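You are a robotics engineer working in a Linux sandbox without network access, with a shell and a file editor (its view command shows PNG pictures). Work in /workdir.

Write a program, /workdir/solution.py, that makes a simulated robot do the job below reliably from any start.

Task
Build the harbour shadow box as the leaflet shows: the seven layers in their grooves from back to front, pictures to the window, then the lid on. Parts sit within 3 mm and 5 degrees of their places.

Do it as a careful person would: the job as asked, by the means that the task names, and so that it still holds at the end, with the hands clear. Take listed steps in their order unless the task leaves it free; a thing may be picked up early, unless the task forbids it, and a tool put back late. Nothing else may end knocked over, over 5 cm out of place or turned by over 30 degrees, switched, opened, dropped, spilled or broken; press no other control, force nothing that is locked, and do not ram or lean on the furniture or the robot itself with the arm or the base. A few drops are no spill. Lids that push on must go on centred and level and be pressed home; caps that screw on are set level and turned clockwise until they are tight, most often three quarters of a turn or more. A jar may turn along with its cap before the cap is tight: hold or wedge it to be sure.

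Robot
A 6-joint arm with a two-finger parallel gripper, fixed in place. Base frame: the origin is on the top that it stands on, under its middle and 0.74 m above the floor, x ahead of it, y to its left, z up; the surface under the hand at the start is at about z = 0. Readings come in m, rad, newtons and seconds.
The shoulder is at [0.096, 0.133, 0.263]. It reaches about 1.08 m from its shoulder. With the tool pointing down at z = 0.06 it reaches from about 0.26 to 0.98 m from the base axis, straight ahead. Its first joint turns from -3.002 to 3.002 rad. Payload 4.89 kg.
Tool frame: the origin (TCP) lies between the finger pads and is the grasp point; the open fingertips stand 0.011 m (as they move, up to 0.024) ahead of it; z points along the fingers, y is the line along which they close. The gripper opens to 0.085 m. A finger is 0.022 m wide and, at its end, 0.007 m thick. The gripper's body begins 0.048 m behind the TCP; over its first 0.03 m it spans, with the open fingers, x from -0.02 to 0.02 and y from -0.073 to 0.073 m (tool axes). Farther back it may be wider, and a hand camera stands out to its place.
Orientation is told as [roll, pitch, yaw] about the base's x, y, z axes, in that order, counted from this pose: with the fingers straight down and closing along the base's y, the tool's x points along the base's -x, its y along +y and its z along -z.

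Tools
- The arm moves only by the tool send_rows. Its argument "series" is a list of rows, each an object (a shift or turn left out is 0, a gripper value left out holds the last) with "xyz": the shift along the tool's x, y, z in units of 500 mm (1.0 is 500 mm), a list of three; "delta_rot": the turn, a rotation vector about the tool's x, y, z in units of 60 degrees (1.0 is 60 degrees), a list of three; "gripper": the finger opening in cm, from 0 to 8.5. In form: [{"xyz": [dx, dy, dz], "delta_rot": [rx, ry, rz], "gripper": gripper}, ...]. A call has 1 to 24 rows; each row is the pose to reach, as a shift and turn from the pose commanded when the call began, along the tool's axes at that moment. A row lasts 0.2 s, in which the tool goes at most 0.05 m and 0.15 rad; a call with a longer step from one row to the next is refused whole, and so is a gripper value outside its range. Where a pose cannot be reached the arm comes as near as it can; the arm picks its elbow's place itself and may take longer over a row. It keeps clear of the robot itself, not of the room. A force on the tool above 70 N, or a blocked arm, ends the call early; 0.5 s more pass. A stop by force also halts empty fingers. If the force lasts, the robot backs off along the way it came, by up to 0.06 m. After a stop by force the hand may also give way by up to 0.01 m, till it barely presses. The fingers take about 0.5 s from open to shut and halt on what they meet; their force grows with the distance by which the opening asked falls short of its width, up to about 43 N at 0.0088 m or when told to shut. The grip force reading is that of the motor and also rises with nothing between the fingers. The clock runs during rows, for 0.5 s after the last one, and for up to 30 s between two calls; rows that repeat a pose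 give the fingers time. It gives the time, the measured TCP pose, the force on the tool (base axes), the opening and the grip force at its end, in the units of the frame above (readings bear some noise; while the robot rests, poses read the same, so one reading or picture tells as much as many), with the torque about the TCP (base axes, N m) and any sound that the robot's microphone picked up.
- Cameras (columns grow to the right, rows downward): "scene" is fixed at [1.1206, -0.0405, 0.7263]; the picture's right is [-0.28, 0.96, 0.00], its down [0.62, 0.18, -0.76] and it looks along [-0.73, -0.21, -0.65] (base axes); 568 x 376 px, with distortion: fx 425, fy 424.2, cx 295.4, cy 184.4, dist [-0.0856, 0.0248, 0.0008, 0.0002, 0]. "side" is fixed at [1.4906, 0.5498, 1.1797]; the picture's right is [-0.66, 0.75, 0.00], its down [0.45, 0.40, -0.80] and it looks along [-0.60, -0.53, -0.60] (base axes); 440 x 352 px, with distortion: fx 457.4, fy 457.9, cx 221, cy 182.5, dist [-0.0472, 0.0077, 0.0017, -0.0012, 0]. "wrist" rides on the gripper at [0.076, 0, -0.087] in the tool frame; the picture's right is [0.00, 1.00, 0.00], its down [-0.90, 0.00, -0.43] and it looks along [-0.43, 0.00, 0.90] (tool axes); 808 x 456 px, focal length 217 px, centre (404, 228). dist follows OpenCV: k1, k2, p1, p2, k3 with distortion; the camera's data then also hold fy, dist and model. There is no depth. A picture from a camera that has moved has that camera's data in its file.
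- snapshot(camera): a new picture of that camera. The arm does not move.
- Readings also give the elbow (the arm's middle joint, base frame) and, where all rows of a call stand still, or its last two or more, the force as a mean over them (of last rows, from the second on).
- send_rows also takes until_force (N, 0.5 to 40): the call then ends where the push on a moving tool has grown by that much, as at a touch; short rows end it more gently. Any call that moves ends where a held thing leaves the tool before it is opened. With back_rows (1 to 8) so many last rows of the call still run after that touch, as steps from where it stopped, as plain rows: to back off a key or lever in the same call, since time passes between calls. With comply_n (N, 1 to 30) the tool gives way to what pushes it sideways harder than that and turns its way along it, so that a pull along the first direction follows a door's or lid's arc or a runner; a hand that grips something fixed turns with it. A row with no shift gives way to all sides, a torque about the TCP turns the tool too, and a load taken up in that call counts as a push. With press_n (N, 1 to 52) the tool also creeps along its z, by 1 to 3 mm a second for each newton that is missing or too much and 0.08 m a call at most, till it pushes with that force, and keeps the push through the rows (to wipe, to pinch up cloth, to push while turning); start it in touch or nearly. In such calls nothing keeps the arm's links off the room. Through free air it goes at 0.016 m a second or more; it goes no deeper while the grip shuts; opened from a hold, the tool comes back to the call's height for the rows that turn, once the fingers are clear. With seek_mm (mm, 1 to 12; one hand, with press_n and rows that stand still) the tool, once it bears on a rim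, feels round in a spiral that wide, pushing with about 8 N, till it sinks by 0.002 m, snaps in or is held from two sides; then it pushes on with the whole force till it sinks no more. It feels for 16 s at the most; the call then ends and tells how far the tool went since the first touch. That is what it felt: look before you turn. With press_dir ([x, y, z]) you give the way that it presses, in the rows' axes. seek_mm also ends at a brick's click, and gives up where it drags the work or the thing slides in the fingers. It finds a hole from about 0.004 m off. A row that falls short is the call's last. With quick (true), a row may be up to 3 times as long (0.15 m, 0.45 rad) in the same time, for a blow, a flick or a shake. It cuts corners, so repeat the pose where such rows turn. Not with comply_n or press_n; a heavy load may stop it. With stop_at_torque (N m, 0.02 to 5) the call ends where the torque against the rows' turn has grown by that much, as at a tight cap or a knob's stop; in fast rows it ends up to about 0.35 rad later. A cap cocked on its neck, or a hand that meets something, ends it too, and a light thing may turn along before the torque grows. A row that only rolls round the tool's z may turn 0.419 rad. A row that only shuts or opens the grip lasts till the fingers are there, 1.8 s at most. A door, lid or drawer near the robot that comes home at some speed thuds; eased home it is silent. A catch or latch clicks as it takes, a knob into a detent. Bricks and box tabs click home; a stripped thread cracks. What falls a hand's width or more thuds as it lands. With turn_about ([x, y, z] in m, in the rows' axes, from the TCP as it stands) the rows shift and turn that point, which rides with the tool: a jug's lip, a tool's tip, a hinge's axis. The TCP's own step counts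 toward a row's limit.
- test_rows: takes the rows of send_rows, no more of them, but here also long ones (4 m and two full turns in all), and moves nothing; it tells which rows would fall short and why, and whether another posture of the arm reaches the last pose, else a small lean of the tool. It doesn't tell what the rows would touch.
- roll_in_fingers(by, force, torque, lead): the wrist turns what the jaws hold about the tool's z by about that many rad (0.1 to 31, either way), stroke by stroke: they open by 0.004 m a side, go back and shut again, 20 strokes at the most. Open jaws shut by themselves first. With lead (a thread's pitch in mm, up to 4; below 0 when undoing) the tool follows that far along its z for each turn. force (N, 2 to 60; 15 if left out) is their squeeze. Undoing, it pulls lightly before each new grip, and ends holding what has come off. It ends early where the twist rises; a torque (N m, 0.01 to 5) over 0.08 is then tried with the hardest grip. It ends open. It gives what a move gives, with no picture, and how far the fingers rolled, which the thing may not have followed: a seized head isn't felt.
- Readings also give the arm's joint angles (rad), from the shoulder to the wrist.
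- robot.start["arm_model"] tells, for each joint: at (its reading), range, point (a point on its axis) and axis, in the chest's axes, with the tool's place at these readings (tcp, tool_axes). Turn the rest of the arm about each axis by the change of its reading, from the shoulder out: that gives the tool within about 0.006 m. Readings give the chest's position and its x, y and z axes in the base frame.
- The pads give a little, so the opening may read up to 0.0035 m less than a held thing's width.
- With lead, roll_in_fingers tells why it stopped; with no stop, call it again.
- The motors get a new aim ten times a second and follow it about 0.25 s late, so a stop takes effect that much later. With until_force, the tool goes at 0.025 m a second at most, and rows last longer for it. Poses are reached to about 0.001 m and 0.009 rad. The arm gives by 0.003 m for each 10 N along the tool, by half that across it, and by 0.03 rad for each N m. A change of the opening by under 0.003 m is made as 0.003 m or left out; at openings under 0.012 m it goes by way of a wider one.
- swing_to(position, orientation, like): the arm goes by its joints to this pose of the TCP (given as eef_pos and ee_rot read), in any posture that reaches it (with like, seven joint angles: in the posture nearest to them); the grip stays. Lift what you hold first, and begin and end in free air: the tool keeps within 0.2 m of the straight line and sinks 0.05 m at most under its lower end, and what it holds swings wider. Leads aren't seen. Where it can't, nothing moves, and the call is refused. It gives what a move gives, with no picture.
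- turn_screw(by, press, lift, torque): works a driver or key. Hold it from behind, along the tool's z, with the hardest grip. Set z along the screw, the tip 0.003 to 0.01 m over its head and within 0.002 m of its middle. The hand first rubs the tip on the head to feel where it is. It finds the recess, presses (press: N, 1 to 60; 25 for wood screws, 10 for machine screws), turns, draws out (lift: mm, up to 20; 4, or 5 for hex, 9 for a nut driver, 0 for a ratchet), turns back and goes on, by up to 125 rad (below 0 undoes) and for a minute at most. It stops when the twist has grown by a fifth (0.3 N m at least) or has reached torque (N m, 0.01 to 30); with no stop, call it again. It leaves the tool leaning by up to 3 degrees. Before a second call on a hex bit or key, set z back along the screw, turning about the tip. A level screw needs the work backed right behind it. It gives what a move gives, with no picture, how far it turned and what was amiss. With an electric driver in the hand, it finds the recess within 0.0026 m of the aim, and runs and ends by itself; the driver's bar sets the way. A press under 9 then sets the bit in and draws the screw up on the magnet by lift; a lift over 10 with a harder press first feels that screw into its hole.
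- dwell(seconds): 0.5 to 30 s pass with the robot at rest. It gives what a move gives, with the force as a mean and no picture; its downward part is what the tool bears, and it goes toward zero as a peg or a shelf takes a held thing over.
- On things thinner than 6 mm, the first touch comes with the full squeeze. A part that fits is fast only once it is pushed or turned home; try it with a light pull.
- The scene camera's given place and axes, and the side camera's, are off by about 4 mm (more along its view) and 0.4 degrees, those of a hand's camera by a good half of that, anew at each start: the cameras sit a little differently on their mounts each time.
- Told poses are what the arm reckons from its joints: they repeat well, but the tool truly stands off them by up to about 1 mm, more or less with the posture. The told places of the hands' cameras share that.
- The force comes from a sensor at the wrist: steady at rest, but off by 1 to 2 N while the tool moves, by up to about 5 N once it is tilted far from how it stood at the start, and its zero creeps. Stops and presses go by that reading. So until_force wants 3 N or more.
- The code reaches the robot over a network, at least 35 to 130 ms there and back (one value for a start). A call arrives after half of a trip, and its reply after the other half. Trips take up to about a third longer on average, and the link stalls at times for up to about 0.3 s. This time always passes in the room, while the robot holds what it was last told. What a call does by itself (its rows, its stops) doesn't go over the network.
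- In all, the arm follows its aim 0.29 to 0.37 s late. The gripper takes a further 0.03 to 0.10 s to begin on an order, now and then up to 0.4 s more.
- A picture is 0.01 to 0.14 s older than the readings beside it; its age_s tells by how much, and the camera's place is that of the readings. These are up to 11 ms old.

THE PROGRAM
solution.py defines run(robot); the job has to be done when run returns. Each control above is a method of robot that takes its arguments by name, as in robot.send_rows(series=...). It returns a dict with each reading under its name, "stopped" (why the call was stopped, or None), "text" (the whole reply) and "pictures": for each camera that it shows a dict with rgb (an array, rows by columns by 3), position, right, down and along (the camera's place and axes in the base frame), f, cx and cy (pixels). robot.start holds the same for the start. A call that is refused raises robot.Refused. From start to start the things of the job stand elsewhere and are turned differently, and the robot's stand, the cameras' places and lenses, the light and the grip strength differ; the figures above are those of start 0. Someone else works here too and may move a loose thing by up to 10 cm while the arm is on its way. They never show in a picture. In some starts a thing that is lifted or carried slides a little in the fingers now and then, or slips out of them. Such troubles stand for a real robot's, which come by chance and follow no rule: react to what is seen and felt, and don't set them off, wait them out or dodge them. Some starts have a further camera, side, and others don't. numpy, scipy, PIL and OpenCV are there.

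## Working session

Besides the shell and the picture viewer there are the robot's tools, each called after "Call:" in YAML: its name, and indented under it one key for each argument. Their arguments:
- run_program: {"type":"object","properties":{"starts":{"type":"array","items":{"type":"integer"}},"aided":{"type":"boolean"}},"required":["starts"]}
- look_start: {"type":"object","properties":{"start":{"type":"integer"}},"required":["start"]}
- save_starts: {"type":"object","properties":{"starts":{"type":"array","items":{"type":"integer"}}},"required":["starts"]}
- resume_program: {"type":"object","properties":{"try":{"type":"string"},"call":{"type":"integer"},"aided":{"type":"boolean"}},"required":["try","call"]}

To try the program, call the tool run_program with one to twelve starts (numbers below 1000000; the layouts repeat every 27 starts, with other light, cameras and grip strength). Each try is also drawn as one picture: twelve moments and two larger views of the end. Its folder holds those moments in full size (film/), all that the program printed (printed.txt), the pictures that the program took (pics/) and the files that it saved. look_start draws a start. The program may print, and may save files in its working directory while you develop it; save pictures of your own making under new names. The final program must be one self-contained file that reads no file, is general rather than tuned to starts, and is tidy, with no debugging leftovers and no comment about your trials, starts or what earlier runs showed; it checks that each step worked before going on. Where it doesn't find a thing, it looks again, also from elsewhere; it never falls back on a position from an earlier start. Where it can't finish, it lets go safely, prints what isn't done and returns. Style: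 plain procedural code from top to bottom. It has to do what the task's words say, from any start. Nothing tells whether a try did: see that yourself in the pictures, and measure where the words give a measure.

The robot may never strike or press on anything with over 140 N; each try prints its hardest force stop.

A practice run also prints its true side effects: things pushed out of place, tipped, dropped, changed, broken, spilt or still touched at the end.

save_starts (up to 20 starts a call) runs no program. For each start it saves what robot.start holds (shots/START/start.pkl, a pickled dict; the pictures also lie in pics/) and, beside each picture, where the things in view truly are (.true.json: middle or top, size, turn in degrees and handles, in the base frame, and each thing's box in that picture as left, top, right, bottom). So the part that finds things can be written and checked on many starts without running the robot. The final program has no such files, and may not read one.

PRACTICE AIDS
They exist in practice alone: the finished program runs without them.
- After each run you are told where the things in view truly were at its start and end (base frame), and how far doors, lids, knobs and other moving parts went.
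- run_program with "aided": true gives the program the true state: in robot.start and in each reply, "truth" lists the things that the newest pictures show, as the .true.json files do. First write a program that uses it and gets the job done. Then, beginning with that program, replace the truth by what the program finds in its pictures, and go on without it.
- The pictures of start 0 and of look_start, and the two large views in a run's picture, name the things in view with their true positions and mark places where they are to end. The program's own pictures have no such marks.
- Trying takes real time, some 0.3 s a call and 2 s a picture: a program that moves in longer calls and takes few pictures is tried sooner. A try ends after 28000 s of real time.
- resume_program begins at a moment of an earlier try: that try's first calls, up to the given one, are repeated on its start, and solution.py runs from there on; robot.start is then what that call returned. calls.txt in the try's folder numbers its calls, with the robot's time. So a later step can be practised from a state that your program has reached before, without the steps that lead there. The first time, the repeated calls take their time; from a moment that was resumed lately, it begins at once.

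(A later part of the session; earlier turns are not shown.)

View /workdir/v/a.png

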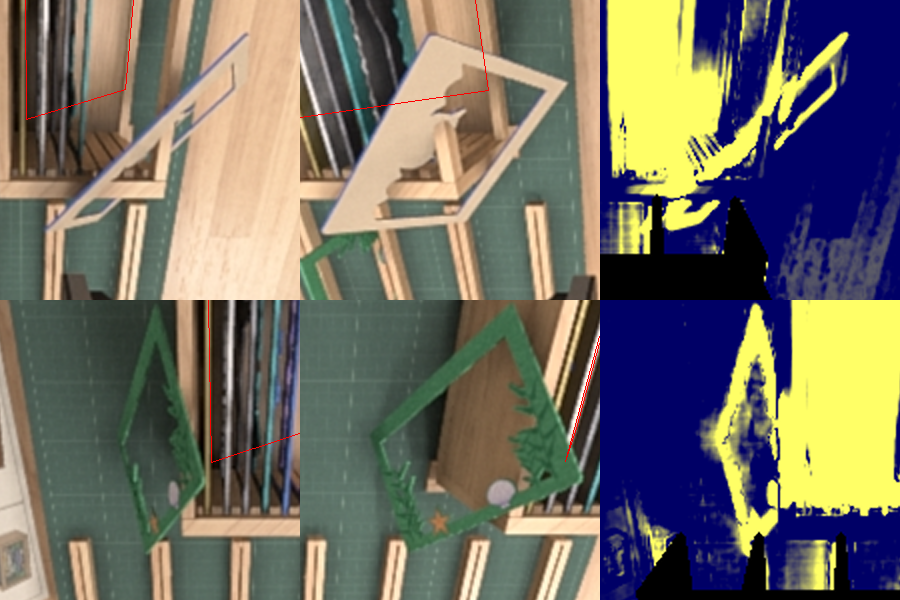

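```bash
cd /workdir; ls; ls dev; wc -l src/*; cat src/10_head.py src/20_pictures.py
```

```text
dev
pics
runs
shots
solution.py
src
src_v1
src_v2
start0
v
build.sh
cal.pkl
cal0.pkl
cases.py
devnote.py
drops.py
e1.py
e2.py
e3.py
e4.py
e5.py
ed.py
lg.sh
lg2.sh
lib.py
m1.py
odd.py
off.py
quiet.py
rep.py
slips.py
t1.py
t10.py
t11.py
t12.py
t2.py
t20.py
t21.py
t22.py
t23.py
t24.py
t25.py
t26.py
t27.py
t28.py
t29.py
t3.py
t30.py
t31.py
t32.py
t33.py
t34.py
t35.py
t36.py
t37.py
t38.py
t39.py
t4.py
t40.py
t5.py
t6.py
t7.py
t8.py
t9.py
vis.py
x1.py
x2.py
x3.py
x4.py
x5.py
x6.py
x7.py
x8.py
  181 src/10_head.py
  250 src/20_pictures.py
  100 src/30_arm.py
  243 src/40_finding.py
  135 src/45_fallen_finding.py
  154 src/50_layers.py
  288 src/55_fallen.py
  114 src/60_lid.py
   28 src/90_run.py
 1493 total
"""Builds the harbour shadow box: seven layers into their grooves, back to front, then the lid.

Lengths are in metres, angles in radians. A pose is a pair (position, axes as columns).
A layer's axes are: along its width, out of its picture, up. The case's are: along its
length, out of its window, up, from the middle of its rim. The lid's start at its top face.
"""
from functools import partial
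from itertools import product
from math import cos, sin
from types import SimpleNamespace

import cv2
import numpy as np
from scipy.optimize import least_squares, linear_sum_assignment
from scipy.spatial.transform import Rotation

# The layers in the leaflet's order, each with its paint as a share of the case's wood (R, G, B).
PAINTS = {
    "sun": (0.74, 0.73, 0.57),
    "cloud": (0.90, 0.99, 1.18),
    "cliff": (0.51, 0.55, 0.70),
    "boat": (0.28, 0.61, 0.74),
    "whale": (0.28, 0.46, 0.86),
    "surf": (0.41, 0.38, 0.76),
    "kelp": (0.33, 0.63, 0.54),
}
# The straight edges of each layer's opening that have room for a finger beside them: both ends (along the width, up), in mm.
OPENING_EDGES = {
    "sun": [],
    "cloud": [(-65, -4, -65, 20), (-20, 42, 8, 42), (65, 26, 65, -4)],
    "cliff": [(-35, 42, 65, 42), (65, 42, 65, -20)],
    "boat": [(-65, -18, -65, 42), (-65, 42, 65, 42), (65, 42, 65, 0)],
    "whale": [(-65, -26, -65, 42), (-65, 42, 65, 42), (65, 42, 65, -26)],
    "surf": [(-65, -26, -65, 42), (-65, 42, 65, 42), (65, 42, 65, -26)],
    "kelp": [(-65, 15, -65, 42), (-65, 42, 65, 42), (65, 42, 65, 15)],
}
BARE_BACK = (0.51, 0.50, 0.50)

LAYER_WIDTH, LAYER_HEIGHT, LAYER_THICKNESS = 0.152, 0.114, 0.002
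CASE_LENGTH, CASE_DEPTH, CASE_HEIGHT = 0.1772, 0.1110, 0.138
OPENING_LENGTH, OPENING_DEPTH = 0.1532, 0.0952
GROOVE_PITCH = 0.013
SEATED_TOP = -0.008              # a seated layer's top edge, from the rim
LID_TOP, LID_PLUG = 0.012, 0.006  # from the lid's underside
KNOB_HEIGHT = 0.024
MAT_HALF, MAT_THICKNESS = np.array([0.325, 0.155]), 0.009
STAND_SIZE = np.array([0.166, 0.016, 0.016])
LEAFLET_WIDTH, LEAFLET_HEIGHT, LEAFLET_SLOPE = 0.42, 0.297, 1.04

FINGERTIPS = 0.024               # ahead of the TCP with the fingers nearly shut
GRIP_DEPTH = 0.019               # of the fingertips below a layer's top edge
CAMERA_IN_TOOL = np.array([0.076, 0.0, -0.087])
HAND_IN_PICTURE = np.array([(340, 240), (315, 290), (260, 298), (85, 456),
                            (723, 456), (548, 298), (493, 290), (468, 240)])
# The hand with its fingers ajar, in the tool's axes: points on the fingers, and balls (x, y, z, radius) for the rest.
AJAR = 0.024
FINGER_POINTS = np.array([(x, side * y, z) for side in (1, -1) for x in (-0.011, 0, 0.011)
                          for y, z in ((0.004, 0.024), (0.012, 0.024), (0.019, 0.024), (0.02, 0.018),
                                       (0.004, 0.012), (0.012, 0.012), (0.021, 0.012), (0.023, 0.004))])
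HAND_BALLS = np.array([(x, side * y, z, radius) for side in (1, -1) for x in (-0.005, 0.005)
                       for y, z, radius in ((0.033, -0.012, 0.012), (0.042, -0.036, 0.014), (0.052, -0.062, 0.016))]
                      + [(0, 0, -z, 0.04) for z in (0.09, 0.125, 0.16, 0.2, 0.25)]
                      + [(0, 0, -0.04, 0.021), (-0.038, 0, -0.088, 0.022), (0.055, 0, -0.11, 0.01), (0.083, 0, -0.097, 0.022)])
BASE_PLATE = (np.array([0.0, 0.0, 0.086]), np.eye(3), np.array([0.152, 0.217, 0.018]))   # the robot's own

CLEAR_HEIGHT = 0.21              # of the TCP, with empty fingers above everything on the mat
LOOK_HEIGHT = 0.33
TURNING_HEIGHT = 0.26            # of a held layer's middle, at which it can be turned any way
ELBOW_LIMIT = -0.06              # its least x
ENTRY_SWING = 0.26               # a layer's yaw as it dips into the opening
LID_LEANS = (0.44, 0.55, 0.65, 0.3, 0.15, 0, -0.3)   # of the tool; the first keep the wrist off the robot's own base
LID_OPENING = 0.045              # of the fingers round the knob

UP = np.array([0.0, 0.0, 1.0])
ORIGIN = np.zeros(3), np.eye(3)
FLIPS = np.array([np.diag(signs) for signs in ((1, 1, 1), (1, -1, -1), (-1, 1, -1), (-1, -1, 1))], float)
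FINGERS_DOWN = np.diag([-1.0, 1.0, -1.0])


class GiveUp(Exception):
    """The job cannot be taken any further."""


# ---------------------------------------------------------------- geometry

def turn(vector):
    return Rotation.from_rotvec(vector).as_matrix()


def turn_between(start, end):
    return Rotation.from_matrix(end @ start.T).as_rotvec()


def unit(vector):
    return vector / np.maximum(np.linalg.norm(vector, axis=-1, keepdims=True), 1e-12)


def yaw_of(axes):
    return np.arctan2(axes[1, 0], axes[0, 0])


def placed(pose, points):
    return pose[0] + np.asarray(points, float) @ pose[1].T


def chained(first, second):
    """A pose that is given in the axes of the first, in the axes that the first is given in."""
    return placed(first, second[0]), first[1] @ second[1]


def inverse(pose):
    return -pose[0] @ pose[1], pose[1].T


def raised(pose, height):
    return pose[0] + UP * height, pose[1]


def at_height(pose, height):
    return raised(pose, height - pose[0][2])


def tool_axes(yaw, lean=0.0):
    return turn(UP * yaw) @ turn([0, lean, 0]) @ FINGERS_DOWN


def nudged(pose, change):
    """The pose shifted along and turned about its own axes."""
    return pose[0] + pose[1] @ change[:3], pose[1] @ turn(change[3:6])


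def rectangle(length, depth):
    """The four sides of a level rectangle, as pairs of ends."""
    corners = np.array([[-1, -1, 0], [1, -1, 0], [1, 1, 0], [-1, 1, 0]]) * [length / 2, depth / 2, 0]
    return np.stack([corners, np.roll(corners, -1, axis=0)], axis=1)


def spread(lines, count, margin=0.04):
    """Evenly spaced points on each line."""
    share = np.linspace(margin, 1 - margin, count)[:, None]
    return lines[..., :1, :] * (1 - share) + lines[..., 1:, :] * share


def case_box(case):
    return case[0] - UP * CASE_HEIGHT / 2, case[1], np.array([CASE_LENGTH, CASE_DEPTH, CASE_HEIGHT]) / 2


def layer_box(layer, thickness=LAYER_THICKNESS):
    return *layer, np.array([LAYER_WIDTH, thickness, LAYER_HEIGHT]) / 2


def gap_to(points, box):
    """How far each point lies outside the box (middle, axes, half sizes); negative inside."""
    beyond = np.abs((points - box[0]) @ box[1]) - box[2]
    return np.linalg.norm(np.maximum(beyond, 0), axis=-1) + np.minimum(beyond.max(axis=-1), 0)


def hidden(eye, points, box):
    """Whether the box (middle, axes, half sizes) lies between the eye and each point."""
    middle, axes, half = box
    start = (eye - middle) @ axes
    step = (points - eye) @ axes + 1e-9
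    low, high = (-half - start) / step, (half - start) / step
    enter, leave = np.minimum(low, high).max(-1), np.maximum(low, high).min(-1)
    return (enter < leave) & (enter < 0.98) & (leave > 0)


RIM_LINES = np.concatenate([rectangle(CASE_LENGTH, CASE_DEPTH), rectangle(OPENING_LENGTH, OPENING_DEPTH)])
LID_LINES = rectangle(CASE_LENGTH, CASE_DEPTH)
LEAFLET_LINES = rectangle(LEAFLET_WIDTH, LEAFLET_HEIGHT)
LAYER_LINES = rectangle(LAYER_WIDTH, LAYER_HEIGHT)[:, :, [0, 2, 1]]      # bottom, side, top, side
LAYER_OUTWARD = unit(LAYER_LINES.mean(axis=1))


def layer_edges(name=None):
    """The straight edges of a layer, the four of its outline first, and the way in which each cut face looks."""
    inner = np.insert(np.reshape(OPENING_EDGES.get(name, []), (-1, 2, 2)) / 1000, 1, 0, axis=2)
    lines = np.concatenate([LAYER_LINES, inner])
    return lines, np.cross([0, 1, 0], unit(lines[:, 1] - lines[:, 0]))


# ---------------------------------------------------------------- pictures

def slopes_of(image):
    """The products xx, xy and yy of the image's slopes, summed over its colours."""
    soft = cv2.GaussianBlur(image.astype(np.float32), (0, 0), 0.7)
    across = cv2.Sobel(soft, cv2.CV_32F, 1, 0, scale=1 / 8)
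    down = cv2.Sobel(soft, cv2.CV_32F, 0, 1, scale=1 / 8)
    return np.dstack([(across * across).sum(2), (across * down).sum(2), (down * down).sum(2)])


def make_view(picture, on_hand, mount):
    """A picture with its camera's pose, its slopes and the part of it that the hand leaves free."""
    rgb = np.ascontiguousarray(picture["rgb"], np.uint8)
    free = np.ones(rgb.shape[:2], np.uint8)
    if on_hand:
        cv2.fillPoly(free, [HAND_IN_PICTURE.astype(np.int32)], 0)
    free[:2] = free[-2:] = free[:, :2] = free[:, -2:] = 0
    told = np.array(picture["position"], float), np.stack([picture[k] for k in ("right", "down", "along")], axis=1)
    return SimpleNamespace(rgb=rgb, slopes=slopes_of(rgb), free=free, told=told,
                           pose=nudged(told, mount) if on_hand else told,
                           focal=np.array([picture["f"], picture.get("fy", picture["f"])]),
                           centre=np.array([picture["cx"], picture["cy"]]) - 0.5, dist=picture.get("dist"))


def project(view, points, pose=None):
    eye, axes = pose or view.pose
    local = (points - eye) @ axes
    flat = local[..., :2] / np.maximum(local[..., 2:], 1e-4)
    if view.dist is not None:
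        k1, k2, p1, p2, k3 = view.dist
        x, y = np.moveaxis(np.clip(flat, -1.2, 1.2), -1, 0)
        r2 = x * x + y * y
        gain = 1 + r2 * (k1 + r2 * (k2 + r2 * k3))
        flat = np.stack([x * gain + 2 * p1 * x * y + p2 * (r2 + 2 * x * x),
                         y * gain + 2 * p2 * x * y + p1 * (r2 + 2 * y * y)], axis=-1)
    return view.centre + view.focal * flat


def read(image, pixels):
    """The image's values at any array of pixel places; zero outside it."""
    flat = np.clip(pixels.reshape(-1, 2), -9, 9999).astype(np.float32)
    padded = np.pad(flat, ((0, 512 - len(flat) % 512), (0, 0))).reshape(-1, 512, 2)
    values = cv2.remap(image, padded, None, cv2.INTER_LINEAR).astype(np.float32)
    return values.reshape((-1,) + image.shape[2:])[:len(flat)].reshape(pixels.shape[:-1] + image.shape[2:])


def in_sight(view, points, boxes=()):
    seen = read(view.free, project(view, points)) > 0
    for box in boxes:
        seen &= ~hidden(view.pose[0], points, box)
    return seen


def slope_along(slopes, x, y):
    return np.sqrt(np.maximum(slopes[..., 0] * x * x + 2 * slopes[..., 1] * x * y + slopes[..., 2] * y * y, 0))


def edge_strength(slopes, along):
    """From 0 to 1: how clearly an edge runs in this direction of the picture."""
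    x, y = along[..., 0], along[..., 1]
    contrast = slope_along(slopes, y, -x) - 1.5 * slope_along(slopes, x, y)
    contrast = np.maximum(contrast - 1, 0)
    return contrast / (contrast + 8)


def plane_grid(middle, half_size, height, cell):
    steps = np.arange(-half_size, half_size, cell)
    x, y = np.meshgrid(middle[0] + steps, middle[1] + steps)
    return np.stack([x, y, np.full_like(x, height)], axis=-1)


def is_green(colours, over_red=1.06):
    red, green, blue = np.moveaxis(colours, -1, 0)
    return (green > over_red * red + 2) & (blue > 0.93 * red) & (green > 0.85 * blue) & (green < 1.4 * blue)


def is_blue(colours):
    red, green, blue = np.moveaxis(colours, -1, 0)
    return (blue > 1.3 * red + 5) & (blue > 1.3 * green + 5)


def sweep_plane(views, middle, half_size, height, lines, count, boxes=()):
    """Level poses at this height at which the views agree best on edges along the given lines."""
    cell = 0.002
    grid = plane_grid(middle, half_size, height, cell).astype(np.float32)
    maps = []
    for view in views:
        pixels = project(view, grid).astype(np.float32)
        seen = in_sight(view, grid, boxes) & (unit(view.pose[0] - grid)[..., 2] > 0.5)
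        slopes = read(cv2.GaussianBlur(view.slopes, (0, 0), 0.8), pixels[seen])
        maps.append((seen, slopes, np.gradient(pixels, axis=1)[seen], np.gradient(pixels, axis=0)[seen]))
    votes = sum(seen.astype(np.float32) for seen, *_ in maps)
    crosswise = (np.abs(lines[:, 0, 1] - lines[:, 1, 1]) > 1e-6).astype(int)
    reach = int(np.linalg.norm(lines, axis=-1).max() / cell) + 2
    best, best_angle = np.zeros_like(votes), np.zeros_like(votes)
    for first in np.radians(np.arange(0, 90, 1.5)):
        angles = float(first), float(first) + np.pi / 2
        strengths = np.zeros((2,) + votes.shape, np.float32)
        for strength, angle in zip(strengths, angles):
            for seen, slopes, per_x, per_y in maps:
                strength[seen] += np.sqrt(edge_strength(slopes, unit(per_x * cos(angle) + per_y * sin(angle))))
        strengths = (strengths / (votes + 0.3)) ** 2 * (votes > 1)
        for k, angle in enumerate(angles):
            score = 0
            for across in set(crosswise):
                spots = spread(lines[crosswise == across], 120, 0).reshape(-1, 3) @ turn(UP * angle).T
                kernel = np.zeros((2 * reach + 1, 2 * reach + 1), np.float32)
                np.add.at(kernel, tuple(np.rint(spots[:, 1::-1].T / cell).astype(int) + reach), 1 / (120 * len(lines)))
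                score = score + cv2.filter2D(strengths[k ^ across], -1, kernel, borderType=cv2.BORDER_CONSTANT)
            best_angle[score > best] = angle
            best = np.maximum(best, score)
    found = []
    for _ in range(count):
        at = np.unravel_index(best.argmax(), best.shape)
        pose = grid[at].astype(float), turn(UP * best_angle[at])
        found.append(pose)
        near = np.abs(placed(inverse(pose), grid))
        best[(near[..., 0] < 0.04) & (near[..., 1] < 0.008)] = 0
    return found


def softened(views, width):
    return [SimpleNamespace(**{**vars(view), "slopes": cv2.GaussianBlur(view.slopes, (0, 0), width)}) for view in views]


def outline_score(views, lines, boxes=(), count=12):
    """From 0 to 1, for each set of lines: how well the views show edges along them."""
    points = spread(lines, count)
    total = in_view = 0
    for view in views:
        pixels, seen = project(view, points), in_sight(view, points, boxes)
        strength = edge_strength(read(view.slopes, pixels), unit(pixels[..., -1:, :] - pixels[..., :1, :]))
        total, in_view = total + (strength * seen).sum(axis=(-1, -2)), in_view + seen.sum(axis=(-1, -2))
    return total / np.maximum(in_view, 3 * count)


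def find_edge_points(view, lines, twins, reach, boxes):
    """For points along each line, the pixel nearby at which the picture has that edge.

    A twin is a second edge that runs beside its line, like the two borders of a layer's cut face.
    """
    points = spread(lines, 24)
    pixels, beside = project(view, points), project(view, spread(twins, 24))
    along = np.broadcast_to(unit(pixels[:, -1:] - pixels[:, :1]), pixels.shape)
    normal = along[..., ::-1] * [1, -1]
    offsets = np.arange(-reach, reach + 0.01, 0.25)
    probes = offsets[:, None] * normal[:, :, None]
    seen = in_sight(view, points, boxes)
    strength = sum(weight * edge_strength(read(view.slopes, at[:, :, None] + probes), along[:, :, None])
                   for weight, at in ((0.6, pixels), (0.4, beside))) * seen[..., None]
    shared = cv2.blur(strength.transpose(1, 0, 2).reshape(24, -1), (1, 7)).reshape(24, len(lines), -1)
    strength = np.sqrt(strength * shared.transpose(1, 0, 2)) * (1 - 0.25 * (offsets / reach) ** 2)
    peak = np.clip(strength.argmax(-1), 1, len(offsets) - 2)
    before, top, after = (np.take_along_axis(strength, peak[..., None] + k, -1)[..., 0] for k in (-1, 0, 1))
    good = (top > 0.12) & (top >= before) & (top >= after)
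    shift = offsets[peak] + 0.125 * (after - before) / np.maximum(2 * top - before - after, 1e-6)
    return np.nonzero(good)[0], (pixels + shift[..., None] * normal)[good], seen.sum()


def line_misses(view, lines, index, pixels, pose=None):
    ends = project(view, lines, pose)[index]
    return ((pixels - ends[:, 0]) * unit(ends[:, 1] - ends[:, 0])[:, ::-1] * [1, -1]).sum(-1)


def fit_pose(views, pose, model, slack, reaches, boxes=()):
    """Fits a thing's edges to the views. Gives its pose and the share of its edges that was seen there.

    model(pose, eye) gives the lines and their twins in the thing's own axes; slack is how far
    each of the six coordinates is expected to be off.
    """
    slack = np.asarray(slack, float)
    change = np.zeros(6)
    for reach in reaches:
        now = nudged(pose, change * slack)
        shapes = [model(now, view.pose[0]) for view in views]
        found = [find_edge_points(view, placed(now, lines), placed(now, twins), reach, boxes)
                 for view, (lines, twins) in zip(views, shapes)]

        def misses(change):
            trial = nudged(pose, change * slack)
            return np.concatenate([line_misses(view, placed(trial, lines), index, pixels)
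                                   for view, (lines, _), (index, pixels, _) in zip(views, shapes, found)] + [change])

        fit = least_squares(misses, change, loss="cauchy", f_scale=max(0.4, reach / 5), max_nfev=15)
        change = fit.x
    return nudged(pose, change * slack), (np.abs(fit.fun[:-6]) < 0.8).sum() / max(sum(f[2] for f in found), 30)


def rim_model(pose, eye):
    return RIM_LINES, RIM_LINES


def lid_model(pose, eye):
    """The lid's outline as seen from the eye, and the border of its top face."""
    shows = ((placed(inverse(pose), eye) - LID_LINES[:, 0]) * LID_LINES.mean(axis=1)).sum(-1) > 0
    return LID_LINES - shows[:, None, None] * UP * (LID_TOP - LID_PLUG), LID_LINES


def layer_model(pose, eye, name=None):
    """A layer's edges as seen from the eye, and the other border of those cut faces that show."""
    lines, outward = layer_edges(name)
    local = (eye - pose[0]) @ pose[1]
    near = np.array([0, np.copysign(LAYER_THICKNESS / 2, local[1]), 0])
    shows = ((local - lines[:, 0]) * outward).sum(-1) > 0
    return lines + np.where(shows, -1, 1)[:, None, None] * near, lines + near


def standing_model(pose, eye):
    """As layer_model, without the foot that a stand hides."""
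    foot = [-1, -1, 0.025 - LAYER_HEIGHT / 2]
    return tuple(np.maximum(lines[1:], foot) for lines in layer_model(pose, eye))


def best_shift(view, lines, axes, most=0.012):
    """The small shift within a plane that lays the lines best over the view's edges."""
    shifts = plane_grid((0, 0), most, 0.0, 0.0007).reshape(-1, 3) @ axes.T
    pixels = project(view, spread(lines, 16) + shifts[:, None, None])
    along = unit(pixels[:, :, -1:] - pixels[:, :, :1])
    strength = edge_strength(read(view.slopes, pixels), along) * read(view.free, pixels)
    return shifts[strength.sum(axis=(1, 2)).argmax()]


def calibrate(views, case):
    """Fits the hand camera's error on its mount together with the case's pose."""
    slack = np.array([0.003] * 3 + [0.005] * 3 + [0.01, 0.01, 0.01, 1e-6, 1e-6, 0.05])
    change = np.zeros(12)
    for reach in (3, 2.5, 1.5, 1.5):
        found = []
        for view in views:
            lines = placed(nudged(case, (change * slack)[6:]), RIM_LINES)
            if reach > 2:
                lines = lines + best_shift(view, lines, case[1])
            found.append(find_edge_points(view, lines, lines, reach, ()))

        def misses(change):
            mount, shift = np.split(change * slack, 2)
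            lines = placed(nudged(case, shift), RIM_LINES)
            return np.concatenate([line_misses(view, lines, index, pixels, nudged(view.told, mount))
                                   for view, (index, pixels, _) in zip(views, found)] + [change])

        fit = least_squares(misses, change, loss="soft_l1", f_scale=reach / 4, max_nfev=40)
        change = fit.x
        for view in views:
            view.pose = nudged(view.told, (change * slack)[:6])
    share = (np.abs(fit.fun[:-12]) < 0.8).sum() / max(sum(f[2] for f in found), 30)
    return (change * slack)[:6], nudged(case, (change * slack)[6:]), share


def colours_at(views, points, boxes=()):
    return np.concatenate([read(view.rgb, project(view, points))[in_sight(view, points, boxes)] for view in views])
```

```bash
cd /workdir; cat src/30_arm.py src/40_finding.py
```

```text
# ---------------------------------------------------------------- the arm

def tool_pose(job):
    return (np.array(job.reply["eef_pos"], float),
            Rotation.from_euler("xyz", job.reply["ee_rot"]).as_matrix() @ FINGERS_DOWN)


def rows_for(job, poses, grip=None):
    position, axes = job.aim
    rows, last = [], np.zeros(3)
    for place, turned in poses:
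        short_way = turn_between(axes, turned) @ axes
        last = min(short_way, short_way - 2 * np.pi * unit(short_way), key=lambda way: np.linalg.norm(way - last))
        rows.append({"xyz": list((place - position) @ axes / 0.5), "delta_rot": list(last / (np.pi / 3))})
    return rows if grip is None else [dict(row, gripper=100 * grip) for row in rows]


def move(job, *path, grip=None, step=0.04, turn_step=0.13, rests=0, **options):
    """Takes the tool through the poses. Gives None, or what ended it early: "touch", "slip" or "reach"."""
    poses, last = [], job.aim
    for pose in path:
        shift, rotation = pose[0] - last[0], turn_between(last[1], pose[1])
        count = int(max(np.linalg.norm(shift) / step, np.linalg.norm(rotation) / turn_step)) + 1
        poses += [(last[0] + shift * k / count, turn(rotation * k / count) @ last[1]) for k in range(1, count + 1)]
        last = pose
    poses += [last] * rests
    for first in range(0, len(poses), 24):
        part = poses[first:first + 24]
        job.reply = job.robot.send_rows(series=rows_for(job, part, grip), **options)
        position, axes = tool_pose(job)
        if job.reply["stopped"] or "out of reach" in job.reply["text"]:
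            job.aim = position, axes
            return "reach" if not job.reply["stopped"] else "slip" if "left the tool" in job.reply["stopped"] else "touch"
        job.aim = part[-1]
    if path and not options:
        job.aim = (last[0] + 0.3 * (position - last[0]), turn(0.2 * turn_between(last[1], axes)) @ last[1])
    return None


def set_grip(job, opening):
    move(job, grip=opening, rests=3)
    return job.reply["gripper_width"]


def in_reach(job, *poses):
    try:
        return "fall short" not in job.robot.test_rows(series=rows_for(job, poses))["text"]
    except job.robot.Refused:
        return False


def joint_places(job, pose):
    """Where the arm's joints would be with the tool at this pose, from the shoulder to the wrist."""
    model = {key: np.array(value) for key, value in job.robot.start["arm_model"].items()}

    def forward(angles):
        frame, places = (np.array(job.robot.start["chest position"]), np.array(job.robot.start["chest axes"]).T), []
        for point, rotation in zip(model["point"], turn(model["axis"] * (angles - model["at"])[:, None])):
            places.append(placed(frame, point))
            frame = chained(frame, (point - rotation @ point, rotation))
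        return np.array(places), chained(frame, (model["tcp"], model["tool_axes"].T))

    def misses(angles):
        position, axes = forward(angles)[1]
        return np.concatenate([position - pose[0], 0.2 * (axes - pose[1]).ravel(), 0.002 * (angles - model["at"])])

    return forward(least_squares(misses, model["at"], ftol=1e-3, xtol=1e-3).x)[0]


def elbow_is_clear(job, pose):
    """Whether the elbow stays over the robot's own base, and so off whatever stands behind it."""
    return joint_places(job, pose)[3, 0] > ELBOW_LIMIT


def wrist_yaw(axes):
    """The tool's yaw, counted within the range that the wrist can turn through."""
    turned = axes @ FINGERS_DOWN
    return (np.arctan2(turned[1, 0] - turned[0, 1], turned[0, 0] + turned[1, 1]) + 4.0) % (2 * np.pi) - 4.0


def way_to(job, pose, height):
    """Up to the height, across, and down to the pose."""
    start, end = (at_height(p, max(p[0][2], height)) for p in (job.aim, pose))
    path = [start, end, pose]
    swing = wrist_yaw(end[1]) - wrist_yaw(start[1])
    if abs(swing) > 2.5:
        path.insert(1, ((start[0] + end[0]) / 2, tool_axes(wrist_yaw(start[1]) + swing / 2)))
    return [p for p, before in zip(path, [job.aim] + path)
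            if np.linalg.norm(p[0] - before[0]) > 1e-4 or np.linalg.norm(turn_between(before[1], p[1])) > 1e-3]


def snapshot(job, camera="wrist"):
    return make_view(job.robot.snapshot(camera=camera)["pictures"][camera], camera == "wrist", job.mount)


def look_from(job, position, axes):
    move(job, *way_to(job, (position, axes), CLEAR_HEIGHT), rests=1)
    return SimpleNamespace(**vars(snapshot(job)), tool=(position, axes))


# ---------------------------------------------------------------- finding the things

def find_mat(views, leeway=0.03):
    """The pose of the green patch that comes nearest to the mat's size, or None."""
    grid = plane_grid((0.3, 0), 0.9, MAT_THICKNESS, 0.005)
    seen = [in_sight(view, grid, [BASE_PLATE]) & (unit(view.pose[0] - grid)[..., 2] > 0.35) for view in views]
    colours = [read(cv2.blur(view.rgb, (3, 3)), project(view, grid)) for view in views]
    mat, least_miss = None, leeway
    for over_red, votes in product((1.2, 1.12, 1.05), (0.55, 0.4, 0.25)):
        green = sum(is_green(colour, over_red) & there for colour, there in zip(colours, seen))
        mask = cv2.morphologyEx((green > votes * sum(seen)).astype(np.uint8), cv2.MORPH_OPEN, np.ones((3, 3)))
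        count, labels = cv2.connectedComponents(cv2.morphologyEx(mask, cv2.MORPH_CLOSE, np.ones((21, 21))))
        for spots in (grid[(labels == label) & (mask > 0)] for label in range(1, count)):
            middle, size, angle = cv2.minAreaRect(spots[:, :2].astype(np.float32))
            miss = np.abs(np.sort(size)[::-1] / 2 - MAT_HALF).sum()
            if miss < least_miss:
                yaw = (np.radians(angle + 90 * (size[1] > size[0])) + np.pi / 2) % np.pi - np.pi / 2
                mat, least_miss = (np.array([*middle, MAT_THICKNESS]), turn(UP * yaw)), miss
    note("mat miss", least_miss)
    return mat


def look_over(job, pose, along, across, height):
    """Views from a grid of places over the pose, row by row; near the robot, from farther out and leaning in."""
    views = []
    for spot in placed(pose, [(x, y, 0) for k, x in enumerate(along) for y in across[::(-1) ** k]]):
        tool = at_height((spot, tool_axes(yaw_of(pose[1]))), height)
        for outward in np.arange(0.03, 0.3, 0.03):
            if elbow_is_clear(job, tool):
                views.append(look_from(job, *tool))
                break
            tool = at_height((spot + [outward, 0, 0], tool_axes(yaw_of(pose[1]), 0.35)), height)
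    return views


def window_side(views, case):
    """Positive where the mat shows through the case's front wall, negative where through its back wall."""
    shares = []
    for side in (1, -1):
        wall = np.array([[x, side * OPENING_DEPTH / 2, -z] for x in np.linspace(-0.05, 0.05, 11)
                         for z in np.linspace(0.035, 0.095, 11)])
        green = []
        for view in views:
            eye = placed(inverse(case), view.pose[0])
            at_rim = wall + (eye - wall) * wall[:, 2:] / (wall[:, 2:] - eye[2])
            inside = (np.abs(at_rim[:, :2]) < [OPENING_LENGTH / 2 - 0.008, OPENING_DEPTH / 2 - 0.006]).all(axis=1)
            if inside.any():
                green += list(is_green(colours_at([view], placed(case, wall[inside]))))
        shares.append(np.mean(green) if green else 0.0)
    return shares[0] - shares[1]


def find_case(job):
    """Finds the mat and the case on it, and uses the case's rim to calibrate the hand camera."""
    fixed = [camera for camera in ("scene", "side") if camera in job.robot.start["pictures"]]
    views = []
    for attempt in range(3):
        overview = [snapshot(job, camera) for camera in fixed[attempt:attempt + 1]] or views or [snapshot(job)]
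        mat = find_mat(overview, 0.15)
        if mat is None:
            views += look_over(job, (np.zeros(3), np.eye(3)), (0.45, 0.7), (-0.35, 0, 0.35), 0.42)
            mat = find_mat(views, 0.15)
        if mat is None:
            continue
        fresh = look_over(job, mat, (-0.08, 0.14 + 0.05 * attempt), (-0.08, 0.1), LOOK_HEIGHT + 0.02 * attempt)
        views += fresh
        guesses = sweep_plane(fresh, mat[0], 0.36, MAT_THICKNESS + CASE_HEIGHT, RIM_LINES, 3, [BASE_PLATE])
        case, share = max((fit_pose(fresh, guess, rim_model, [0.01, 0.01, 0.01, 1e-5, 1e-5, 0.05], (4, 2.5, 1.5))
                           for guess in guesses), key=lambda fit: fit[1])
        note("case first", case[0], yaw_of(case[1]), share)
        if share < 0.6:
            continue
        yaw = (yaw_of(case[1]) + np.pi / 2) % np.pi - np.pi / 2
        for swing, lean, back, height in ((-np.pi / 2, 0, 0.06, 0.24), (0, 0, 0.04, 0.26),
                                          (np.pi / 2, 0, 0.06, 0.24), (0, 0.45, 0.06, 0.23)):
            spot = case[0] + turn(UP * (yaw + swing)) @ [back, 0, 0]
            fresh.append(look_from(job, *at_height((spot, tool_axes(yaw + swing, lean)), height)))
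        mount, case, share = calibrate(fresh, case)
        note("calibrated", mount * 1000, case[0], yaw_of(case[1]), share)
        if share < 0.8:
            continue
        job.mount, job.mat = mount, find_mat(fresh + overview) or mat
        views = survey(job)
        job.mat = find_mat(views) or job.mat
        side = window_side(fresh + views, case)
        note("window", side, "mat", job.mat[0], yaw_of(job.mat[1]))
        if abs(side) > 0.15:
            job.case = case if side > 0 else (case[0], case[1] @ turn(UP * np.pi))
            job.wood = np.median(colours_at(fresh, placed(case, spread(RIM_LINES[:4] + RIM_LINES[4:], 20) / 2)), axis=0)
            return views
    raise GiveUp("the case was not found")


def case_has_shifted(job, view):
    """Checks the case's place in the view, and finds it anew if it isn't there."""
    case, share = fit_pose([view], job.case, rim_model, [0.002, 0.002, 1e-5, 1e-5, 1e-5, 0.01], (4, 2, 1.5))
    note("case check", (case[0] - job.case[0]) * 1000, share)
    if share > 0.7 and np.linalg.norm(case[0] - job.case[0]) < 0.002:
        return False
    job.searches += 1
    if job.searches > 6:
        raise GiveUp("the case does not stay in its place")
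    axes = job.case[1] @ turn(UP * np.pi * (job.case[1][0, 0] < 0))
    views = look_over(job, (job.case[0], axes), (0.03, 0.1), (-0.06, 0.06), 0.31)
    guesses = [guess for lift in (0, 0.008) for guess in sweep_plane(views, job.case[0], 0.22, job.case[0][2] + lift, RIM_LINES, 2)]
    case, share = max((fit_pose(views, guess, rim_model, [0.005, 0.005, 0.005, 0.03, 0.03, 0.03], (4, 2.5, 1.5))
                       for guess in guesses), key=lambda fit: fit[1])
    note("case anew", case[0], turn_between(job.case[1], case[1]), share)
    if share < 0.5:
        raise GiveUp("the case was lost from sight")
    job.case = case[0], case[1] @ turn(UP * np.pi * (case[1][:, 0] @ job.case[1][:, 0] < 0))
    return True


def survey(job, shift=0.0):
    """Views of the whole mat from above."""
    along, across = np.array([[-0.125, 0.06, 0.255], [-0.175, 0, 0.215]]) + shift
    return look_over(job, job.mat, along, across, LOOK_HEIGHT)


def obstacles(job):
    return [BASE_PLATE, case_box(job.case)]


def colour_gap(colour, paint, by_brightness=0.45):
    """How unlike two colours are, going mostly by their hue."""
    ratio = np.log(np.maximum(colour, 0.02) / paint)
    return np.hypot(np.linalg.norm(ratio - ratio.mean()), by_brightness * ratio.mean())


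def face_colours(job, views, layer, bars=LAYER_LINES[2:3], boxes=()):
    """The colours of the front and back of a layer's bars, as a share of the case's wood; None for an unseen side."""
    colours = []
    spots = np.concatenate([spread(bars - inset * unit(bars.mean(axis=1, keepdims=True)), 25, 0.1) for inset in (0.005, 0.007)])
    for side in (1, -1):
        points = placed(layer, spots.reshape(-1, 3) + [0, side * LAYER_THICKNESS / 2, 0])
        facing = [view for view in views if side * unit(view.pose[0] - points.mean(axis=0)) @ layer[1][:, 1] > 0.22]
        samples = colours_at(facing, points, boxes or obstacles(job)) if facing else []
        colours.append(np.median(samples, axis=0) / job.wood if len(samples) > 15 else None)
    return colours


def paint_gap(front, back, name):
    return (0.5 if front is None else colour_gap(front, PAINTS[name])) + \
           (0.15 if back is None else 0.5 * colour_gap(back, BARE_BACK))


def find_standing_layers(job, views, names):
    """Poses of those of the named layers that the views show upright on the mat."""
    top = job.case[0][2] - CASE_HEIGHT + LAYER_HEIGHT
    fits = []
    for guess in sweep_plane(views, job.mat[0], MAT_HALF[0] + 0.08, top, rectangle(LAYER_WIDTH, 0)[:1], 28, obstacles(job)):
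        if (np.abs(placed(inverse(job.mat), guess[0])[:2]) < MAT_HALF + 0.03).all():
            fits.append(fit_pose(views, raised(guess, -LAYER_HEIGHT / 2), standing_model,
                                 [0.01, 0.004, 0.0005, 0.03, 0.002, 0.03], (6, 3, 1.5), obstacles(job)))
    layers, costs = [], []
    for pose, share in sorted(fits, key=lambda fit: -fit[1]):
        if share > 0.55 and all(np.linalg.norm(pose[0] - other[0][0]) > 0.025 for other in layers):
            front, back = face_colours(job, views, pose)
            note("standing", pose[0], yaw_of(pose[1]), share, front, back)
            layers.append((pose, (pose[0], pose[1] @ turn(UP * np.pi))))
            costs.append([[paint_gap(*sides, name) + 0.5 * (1 - share) for sides in ((front, back), (back, front))]
                          for name in names])
    if not layers:
        return {}
    costs = np.array(costs)
    pairs = zip(*linear_sum_assignment(np.minimum(costs.min(axis=2), 0.6)))
    note(np.round(costs.min(axis=2), 2))
    return {names[n]: layers[k][costs[k, n].argmin()] for k, n in pairs if costs[k, n].min() < 0.6}


def knob_shows(views, lid, boxes):
    points = placed(lid, [[x, y, KNOB_HEIGHT] for x in (-0.006, 0, 0.006) for y in (-0.006, 0, 0.006)])
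    colours = colours_at(views, points, boxes)
    return len(colours) > 0 and is_blue(colours).mean() > 0.7


def find_lid(job, views):
    """The lid's pose, found by its blue knob and its outline, or None."""
    boxes = obstacles(job)
    knobs = []
    for height in np.arange(0.03, 0.19, 0.01):
        grid = plane_grid(job.mat[0], MAT_HALF[0] + 0.14, height, 0.005)
        seen = [in_sight(view, grid, boxes) for view in views]
        blue = sum(is_blue(read(view.rgb, project(view, grid))) & there for view, there in zip(views, seen))
        share = (blue / (sum(seen) + 0.7)) ** 2
        score = cv2.blur(share, (4, 4)) - 2 * cv2.blur(share, (15, 15))
        peaks = (score > 0.15) & (score == cv2.dilate(score, np.ones((9, 9))))
        knobs += zip(score[peaks], grid[peaks])
    tried, fits, soft = [], [], softened(views, 1.5)
    for _, knob in sorted(knobs, key=lambda knob: -knob[0]):
        if len(tried) == 5 or any(np.linalg.norm(knob - other) < 0.025 for other in tried):
            continue
        tried.append(knob)
        for drop in (0.01, 0.017, 0.024):
            poses = [(knob - UP * drop, turn(UP * yaw)) for yaw in np.arange(0, np.pi, 0.04)]
            guess = poses[outline_score(soft, np.array([placed(pose, LID_LINES) for pose in poses]), boxes).argmax()]
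            lid, share = fit_pose(views, guess, lid_model, [0.005, 0.005, 0.006, 0.1, 0.1, 0.05], (7, 4, 2.5, 1.5), boxes)
            note("lid", knob, lid[0], yaw_of(lid[1]), share)
            if share > 0.5 and knob_shows(views, lid, boxes):
                fits.append((lid, share))
    return max(fits, key=lambda fit: fit[1])[0] if fits else None


def find_leaflet(job, views):
    """The pose of the sheet that leans beside the mat."""
    feet = [chained(job.mat, (np.array([x, side * (MAT_HALF[1] + gap), 0]), turn(UP * np.pi * (side < 0)) @ turn([LEAFLET_SLOPE, 0, 0])))
            for side in (1, -1) for x in np.arange(-0.15, 0.15, 0.004) for gap in np.arange(0.004, 0.06, 0.004)]
    guesses = [(placed(foot, [0, LEAFLET_HEIGHT / 2, 0]), foot[1]) for foot in feet]
    scores = outline_score(softened(views, 1.5), np.array([placed(guess, LEAFLET_LINES) for guess in guesses]), obstacles(job))
    return fit_pose(views, guesses[scores.argmax()], lambda pose, eye: (LEAFLET_LINES, LEAFLET_LINES),
                    [0.01, 0.01, 0.01, 0.03, 0.03, 0.03], (6, 3, 1.5), obstacles(job))[0]


def calibrate_scene(job):
    """The scene camera's pose, fitted to the edges of the things that the hand camera has found."""
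    def model(pose, eye):
        parts = [[placed(home, lines) for lines in standing_model(home, eye)] for home in job.homes.values()]
        parts += [[placed(job.case, RIM_LINES)] * 2, [placed(job.leaflet, LEAFLET_LINES)] * 2]
        return [placed(inverse(job.case), np.concatenate(lines)) for lines in zip(*parts)]

    view = snapshot(job, "scene")
    shift = best_shift(view, placed(job.case, model(job.case, view.pose[0])[0]), view.pose[1], 0.03)
    seen, share = fit_pose([view], (job.case[0] + shift, job.case[1]), model, [0.003] * 3 + [0.005] * 3, (3, 2, 1.5, 1.5))
    note("scene camera", (seen[0] - job.case[0]) @ view.pose[1] * 1000, share)
    return chained(chained(job.case, inverse(seen)), view.pose)


def find_parts(job, views):
    """Finds the other things, and keeps the views to tell later what has changed."""
    for attempt in (1, 2, 3):
        job.layers = find_standing_layers(job, views, list(PAINTS))
        if len(job.layers) == len(PAINTS):
            break
        views = survey(job, 0.015 * attempt)
    job.homes = dict(job.layers)
    job.lid = find_lid(job, views)
    job.leaflet = find_leaflet(job, views)
    note("leaflet", job.leaflet[0], yaw_of(job.leaflet[1]))
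    job.scene_pose = calibrate_scene(job)
    job.first_views = [SimpleNamespace(**{**vars(view), "slopes": None}) for view in views]
```

```bash
cd /workdir; cat src/45_fallen_finding.py
```

```text
def changes_in(job, view, first, gone):
    """For each pixel of a view: whether it can be compared with the first view from there, and how new it is."""
    rows, columns = np.indices(view.free.shape)
    rays = np.dstack([(np.dstack([columns, rows]) - view.centre) / view.focal, np.ones(rows.shape)])
    pixels = project(first, placed(view.pose, 0.35 * rays))
    before, now = (np.log(cv2.GaussianBlur(rgb, (0, 0), 0.7) + 12)
                   for rgb in (read(first.rgb, pixels), view.rgb.astype(np.float32)))
    before += np.median((now - before)[view.free > 0], axis=0)
    change = now - np.clip(now, cv2.erode(before, None), cv2.dilate(before, None))
    shade = change.mean(axis=2, keepdims=True)
    news = np.clip((np.linalg.norm(change - 0.75 * shade, axis=2) - 0.03) / 0.07, 0, 1)
    known = view.free.copy()
    for name in gone:
        outline = project(view, placed(job.homes[name], 1.04 * LAYER_LINES[:, 0])).astype(np.int32)
        cv2.fillConvexPoly(known, outline, 0)
        cv2.polylines(known, [outline], True, 0, 4)
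    return np.dstack([known, known * news]).astype(np.float32)


def share_new(views, maps, points):
    """The share of the views' evidence that says that something new is at these groups of points."""
    known, new = np.moveaxis(sum(read(image, project(view, points)) for view, image in zip(views, maps)).mean(axis=-2), -1, 0)
    return new / (known + 0.5)


def frame_is_new(views, maps, name, places, axes, margin):
    """For each pose: how far the layer's frame there would be new, and what lies beside it would not."""
    lines, outward = layer_edges(name)
    frame, beside = (spread(lines + aside * outward[:, None], 5, 0.1).reshape(-1, 3) for aside in (-0.005, margin))
    own, other = (share_new(views, maps, places[:, None] + points @ axes.transpose(0, 2, 1)) for points in (frame, beside))
    return own - 0.7 * other


def best_of_each_kind(places, axes, scores, count, alike):
    """The indices of the best poses, with only so many of those that are alike."""
    kept = []
    for k in np.argsort(-scores):
        near = (np.linalg.norm(places[kept] - places[k], axis=1) < 0.02) & (np.abs((axes[kept] * axes[k]).sum(1)).min(1) > 0.9)
        kept += [k] * int(near.sum() < alike)
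        if len(kept) == count:
            break
    return kept


def search_news(job, name, views, maps):
    """Poses at which the layer would explain what is new in the views."""
    chance, count = np.random.default_rng(), 30000
    spots = np.concatenate([plane_grid(job.mat[0], MAT_HALF[0] + 0.15, height, 0.008).reshape(-1, 3)
                            for height in np.arange(0.002, 0.2, 0.008)])
    weight = share_new(views, maps, spots[:, None]).astype(float) ** 4
    axes = Rotation.from_euler("ZXY", chance.uniform(0, 2 * np.pi, (count, 3)) * (chance.random((count, 3)) < [1, 1, 0.4])).as_matrix()
    on_frame = chance.choice(spread(LAYER_LINES, 20).reshape(-1, 3), count)
    places = chance.choice(spots, count, p=weight / weight.sum()) - (axes @ on_frame[..., None])[..., 0]
    for keep, size, by_edges in ((3000, 0.014, 0), (1200, 0.009, 1), (600, 0.005, 2), (300, 0.003, 3), (300, 0.0015, 3)):
        soft = softened(views, 400 * size), [cv2.GaussianBlur(image, (0, 0), 200 * size) for image in maps]

        def score(places, axes):
            lines = places[:, None, None] + layer_edges(name)[0] @ axes.transpose(0, 2, 1)[:, None]
            return frame_is_new(*soft, name, places, axes, 0.003 + size) + (by_edges and by_edges * outline_score(soft[0], lines, count=6))

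        scores = score(places, axes)
        best = best_of_each_kind(places, axes, scores, keep, 8)
        places, axes, scores = places[best], axes[best], scores[best]
        for _ in range(24):
            flips = chance.choice(FLIPS, len(places), p=(0.82, 0.06, 0.06, 0.06))
            tried = places + chance.normal(0, 0.6 * size, places.shape), turn(chance.normal(0, 10 * size, places.shape)) @ axes @ flips
            results = score(*tried)
            better = results > scores
            places[better], axes[better], scores[better] = tried[0][better], tried[1][better], results[better]
    return [(places[k], axes[k]) for k in best_of_each_kind(places, axes, scores, 16, 1)]


def keep_new_edges(view, changes):
    new = (changes[..., 1] > 0.4 * changes[..., 0] - 0.1).astype(np.uint8)
    view.slopes *= cv2.dilate(new, np.ones((5, 5)))[..., None]


def facing_evidence(job, name, views, layer):
    """Positive where the colours say that the layer's picture looks the way that this pose has it."""
    evidence = 0.0
    for side, colour in zip((1, -1), face_colours(job, views, layer, LAYER_LINES, surroundings(job, name))):
        if colour is not None:
            bare, painted = colour_gap(colour, BARE_BACK, 0), colour_gap(colour, PAINTS[name], 0)
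            evidence += np.clip(side * (bare - painted), -0.15, 0.15) - max(min(bare, painted) - 0.2, 0)
    return evidence


def fit_fallen(job, name, views, maps, guess, reaches=(6, 4, 2.5, 1.5)):
    """Fits a layer to the views, and scores its edges, its newness, its colours and whether it rests on something."""
    layer, share = fit_pose(views, guess, partial(layer_model, name=name), [0.006] * 3 + [0.1] * 3, reaches,
                            [BASE_PLATE, *case_walls(job)])
    gap = gaps_to(placed(layer, spread(LAYER_LINES, 20, 0)), surroundings(job, name)).min()
    new = frame_is_new(views, maps, name, layer[0][None], layer[1][None], 0.004)[0]
    facing = facing_evidence(job, name, views, layer)
    score = 2 * share + 2 * min(new, 0.2) + 0.5 * new + facing - 30 * max(abs(gap) - 0.005, 0) + 0.05 * layer[1][:, 0] @ job.last_known[1][:, 0]
    return SimpleNamespace(pose=layer, share=share, score=score, more=(new, facing, gap))


def best_fallen(job, name, views, maps, guesses):
    """The best fit, also among those that are a bar's width aside from a good one, or turned over."""
    fit = partial(fit_fallen, job, name, views, maps)
    fits = sorted(map(fit, guesses + search_news(job, name, views, maps)), key=lambda found: -found.score)[:3]
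    fits += [fit((placed(found.pose, [x, 0, z]), found.pose[1]), (4, 2.5, 1.5))
             for found in fits[:2] for x, z in product((-0.011, 0, 0.011), (-0.012, 0, 0.012)) if x or z]
    fits = sorted(fits, key=lambda found: -found.score)[:3]
    fits += [fit((found.pose[0], found.pose[1] @ flip), (4, 2.5, 1.5)) for found in fits for flip in FLIPS[1:]]
    note("FITS", *[f"{fit.score:.2f}" for fit in sorted(fits, key=lambda fit: -fit.score)[:6]])
    return max(fits, key=lambda found: found.score)


def look_near(job, layer):
    """Close views of a layer from four sides."""
    x, y, _ = placed(inverse(job.mat), layer[0])
    across = np.clip(y, 0.06 - MAT_HALF[1], MAT_HALF[1]) + np.array([-0.085, 0.085])
    top = placed(layer, LAYER_LINES[:, 0])[:, 2].max()
    return look_over(job, job.mat, (x - 0.02, x + 0.08), across, max(CLEAR_HEIGHT + 0.01, top + 0.07))


def find_fallen(job, name, views):
    """The pose of a layer that has left its stand, or None. The views are from the places of the first views."""
    gone = [other for other in job.homes if other == name or other not in job.todo]
    maps = [changes_in(job, view, first, gone) for view, first in zip(views, job.first_views)]
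    for view, changes in zip(views, maps):
        keep_new_edges(view, changes)
    fit = best_fallen(job, name, views, maps, [job.last_known])
    for _ in range(2):
        note("FALLEN far", fit.pose[0], fit.pose[1][:, 1], fit.pose[1][:, 2], fit.share, np.array(fit.more))
        looked_at = fit.pose
        fit = best_fallen(job, name, views + look_near(job, looked_at), maps, [looked_at])
        note("FALLEN near", fit.pose[0], fit.pose[1][:, 1], fit.pose[1][:, 2], fit.share, np.array(fit.more))
        if fit.share > 0.5 and np.linalg.norm(fit.pose[0] - looked_at[0]) < 0.06:
            return fit.pose
    return None
```

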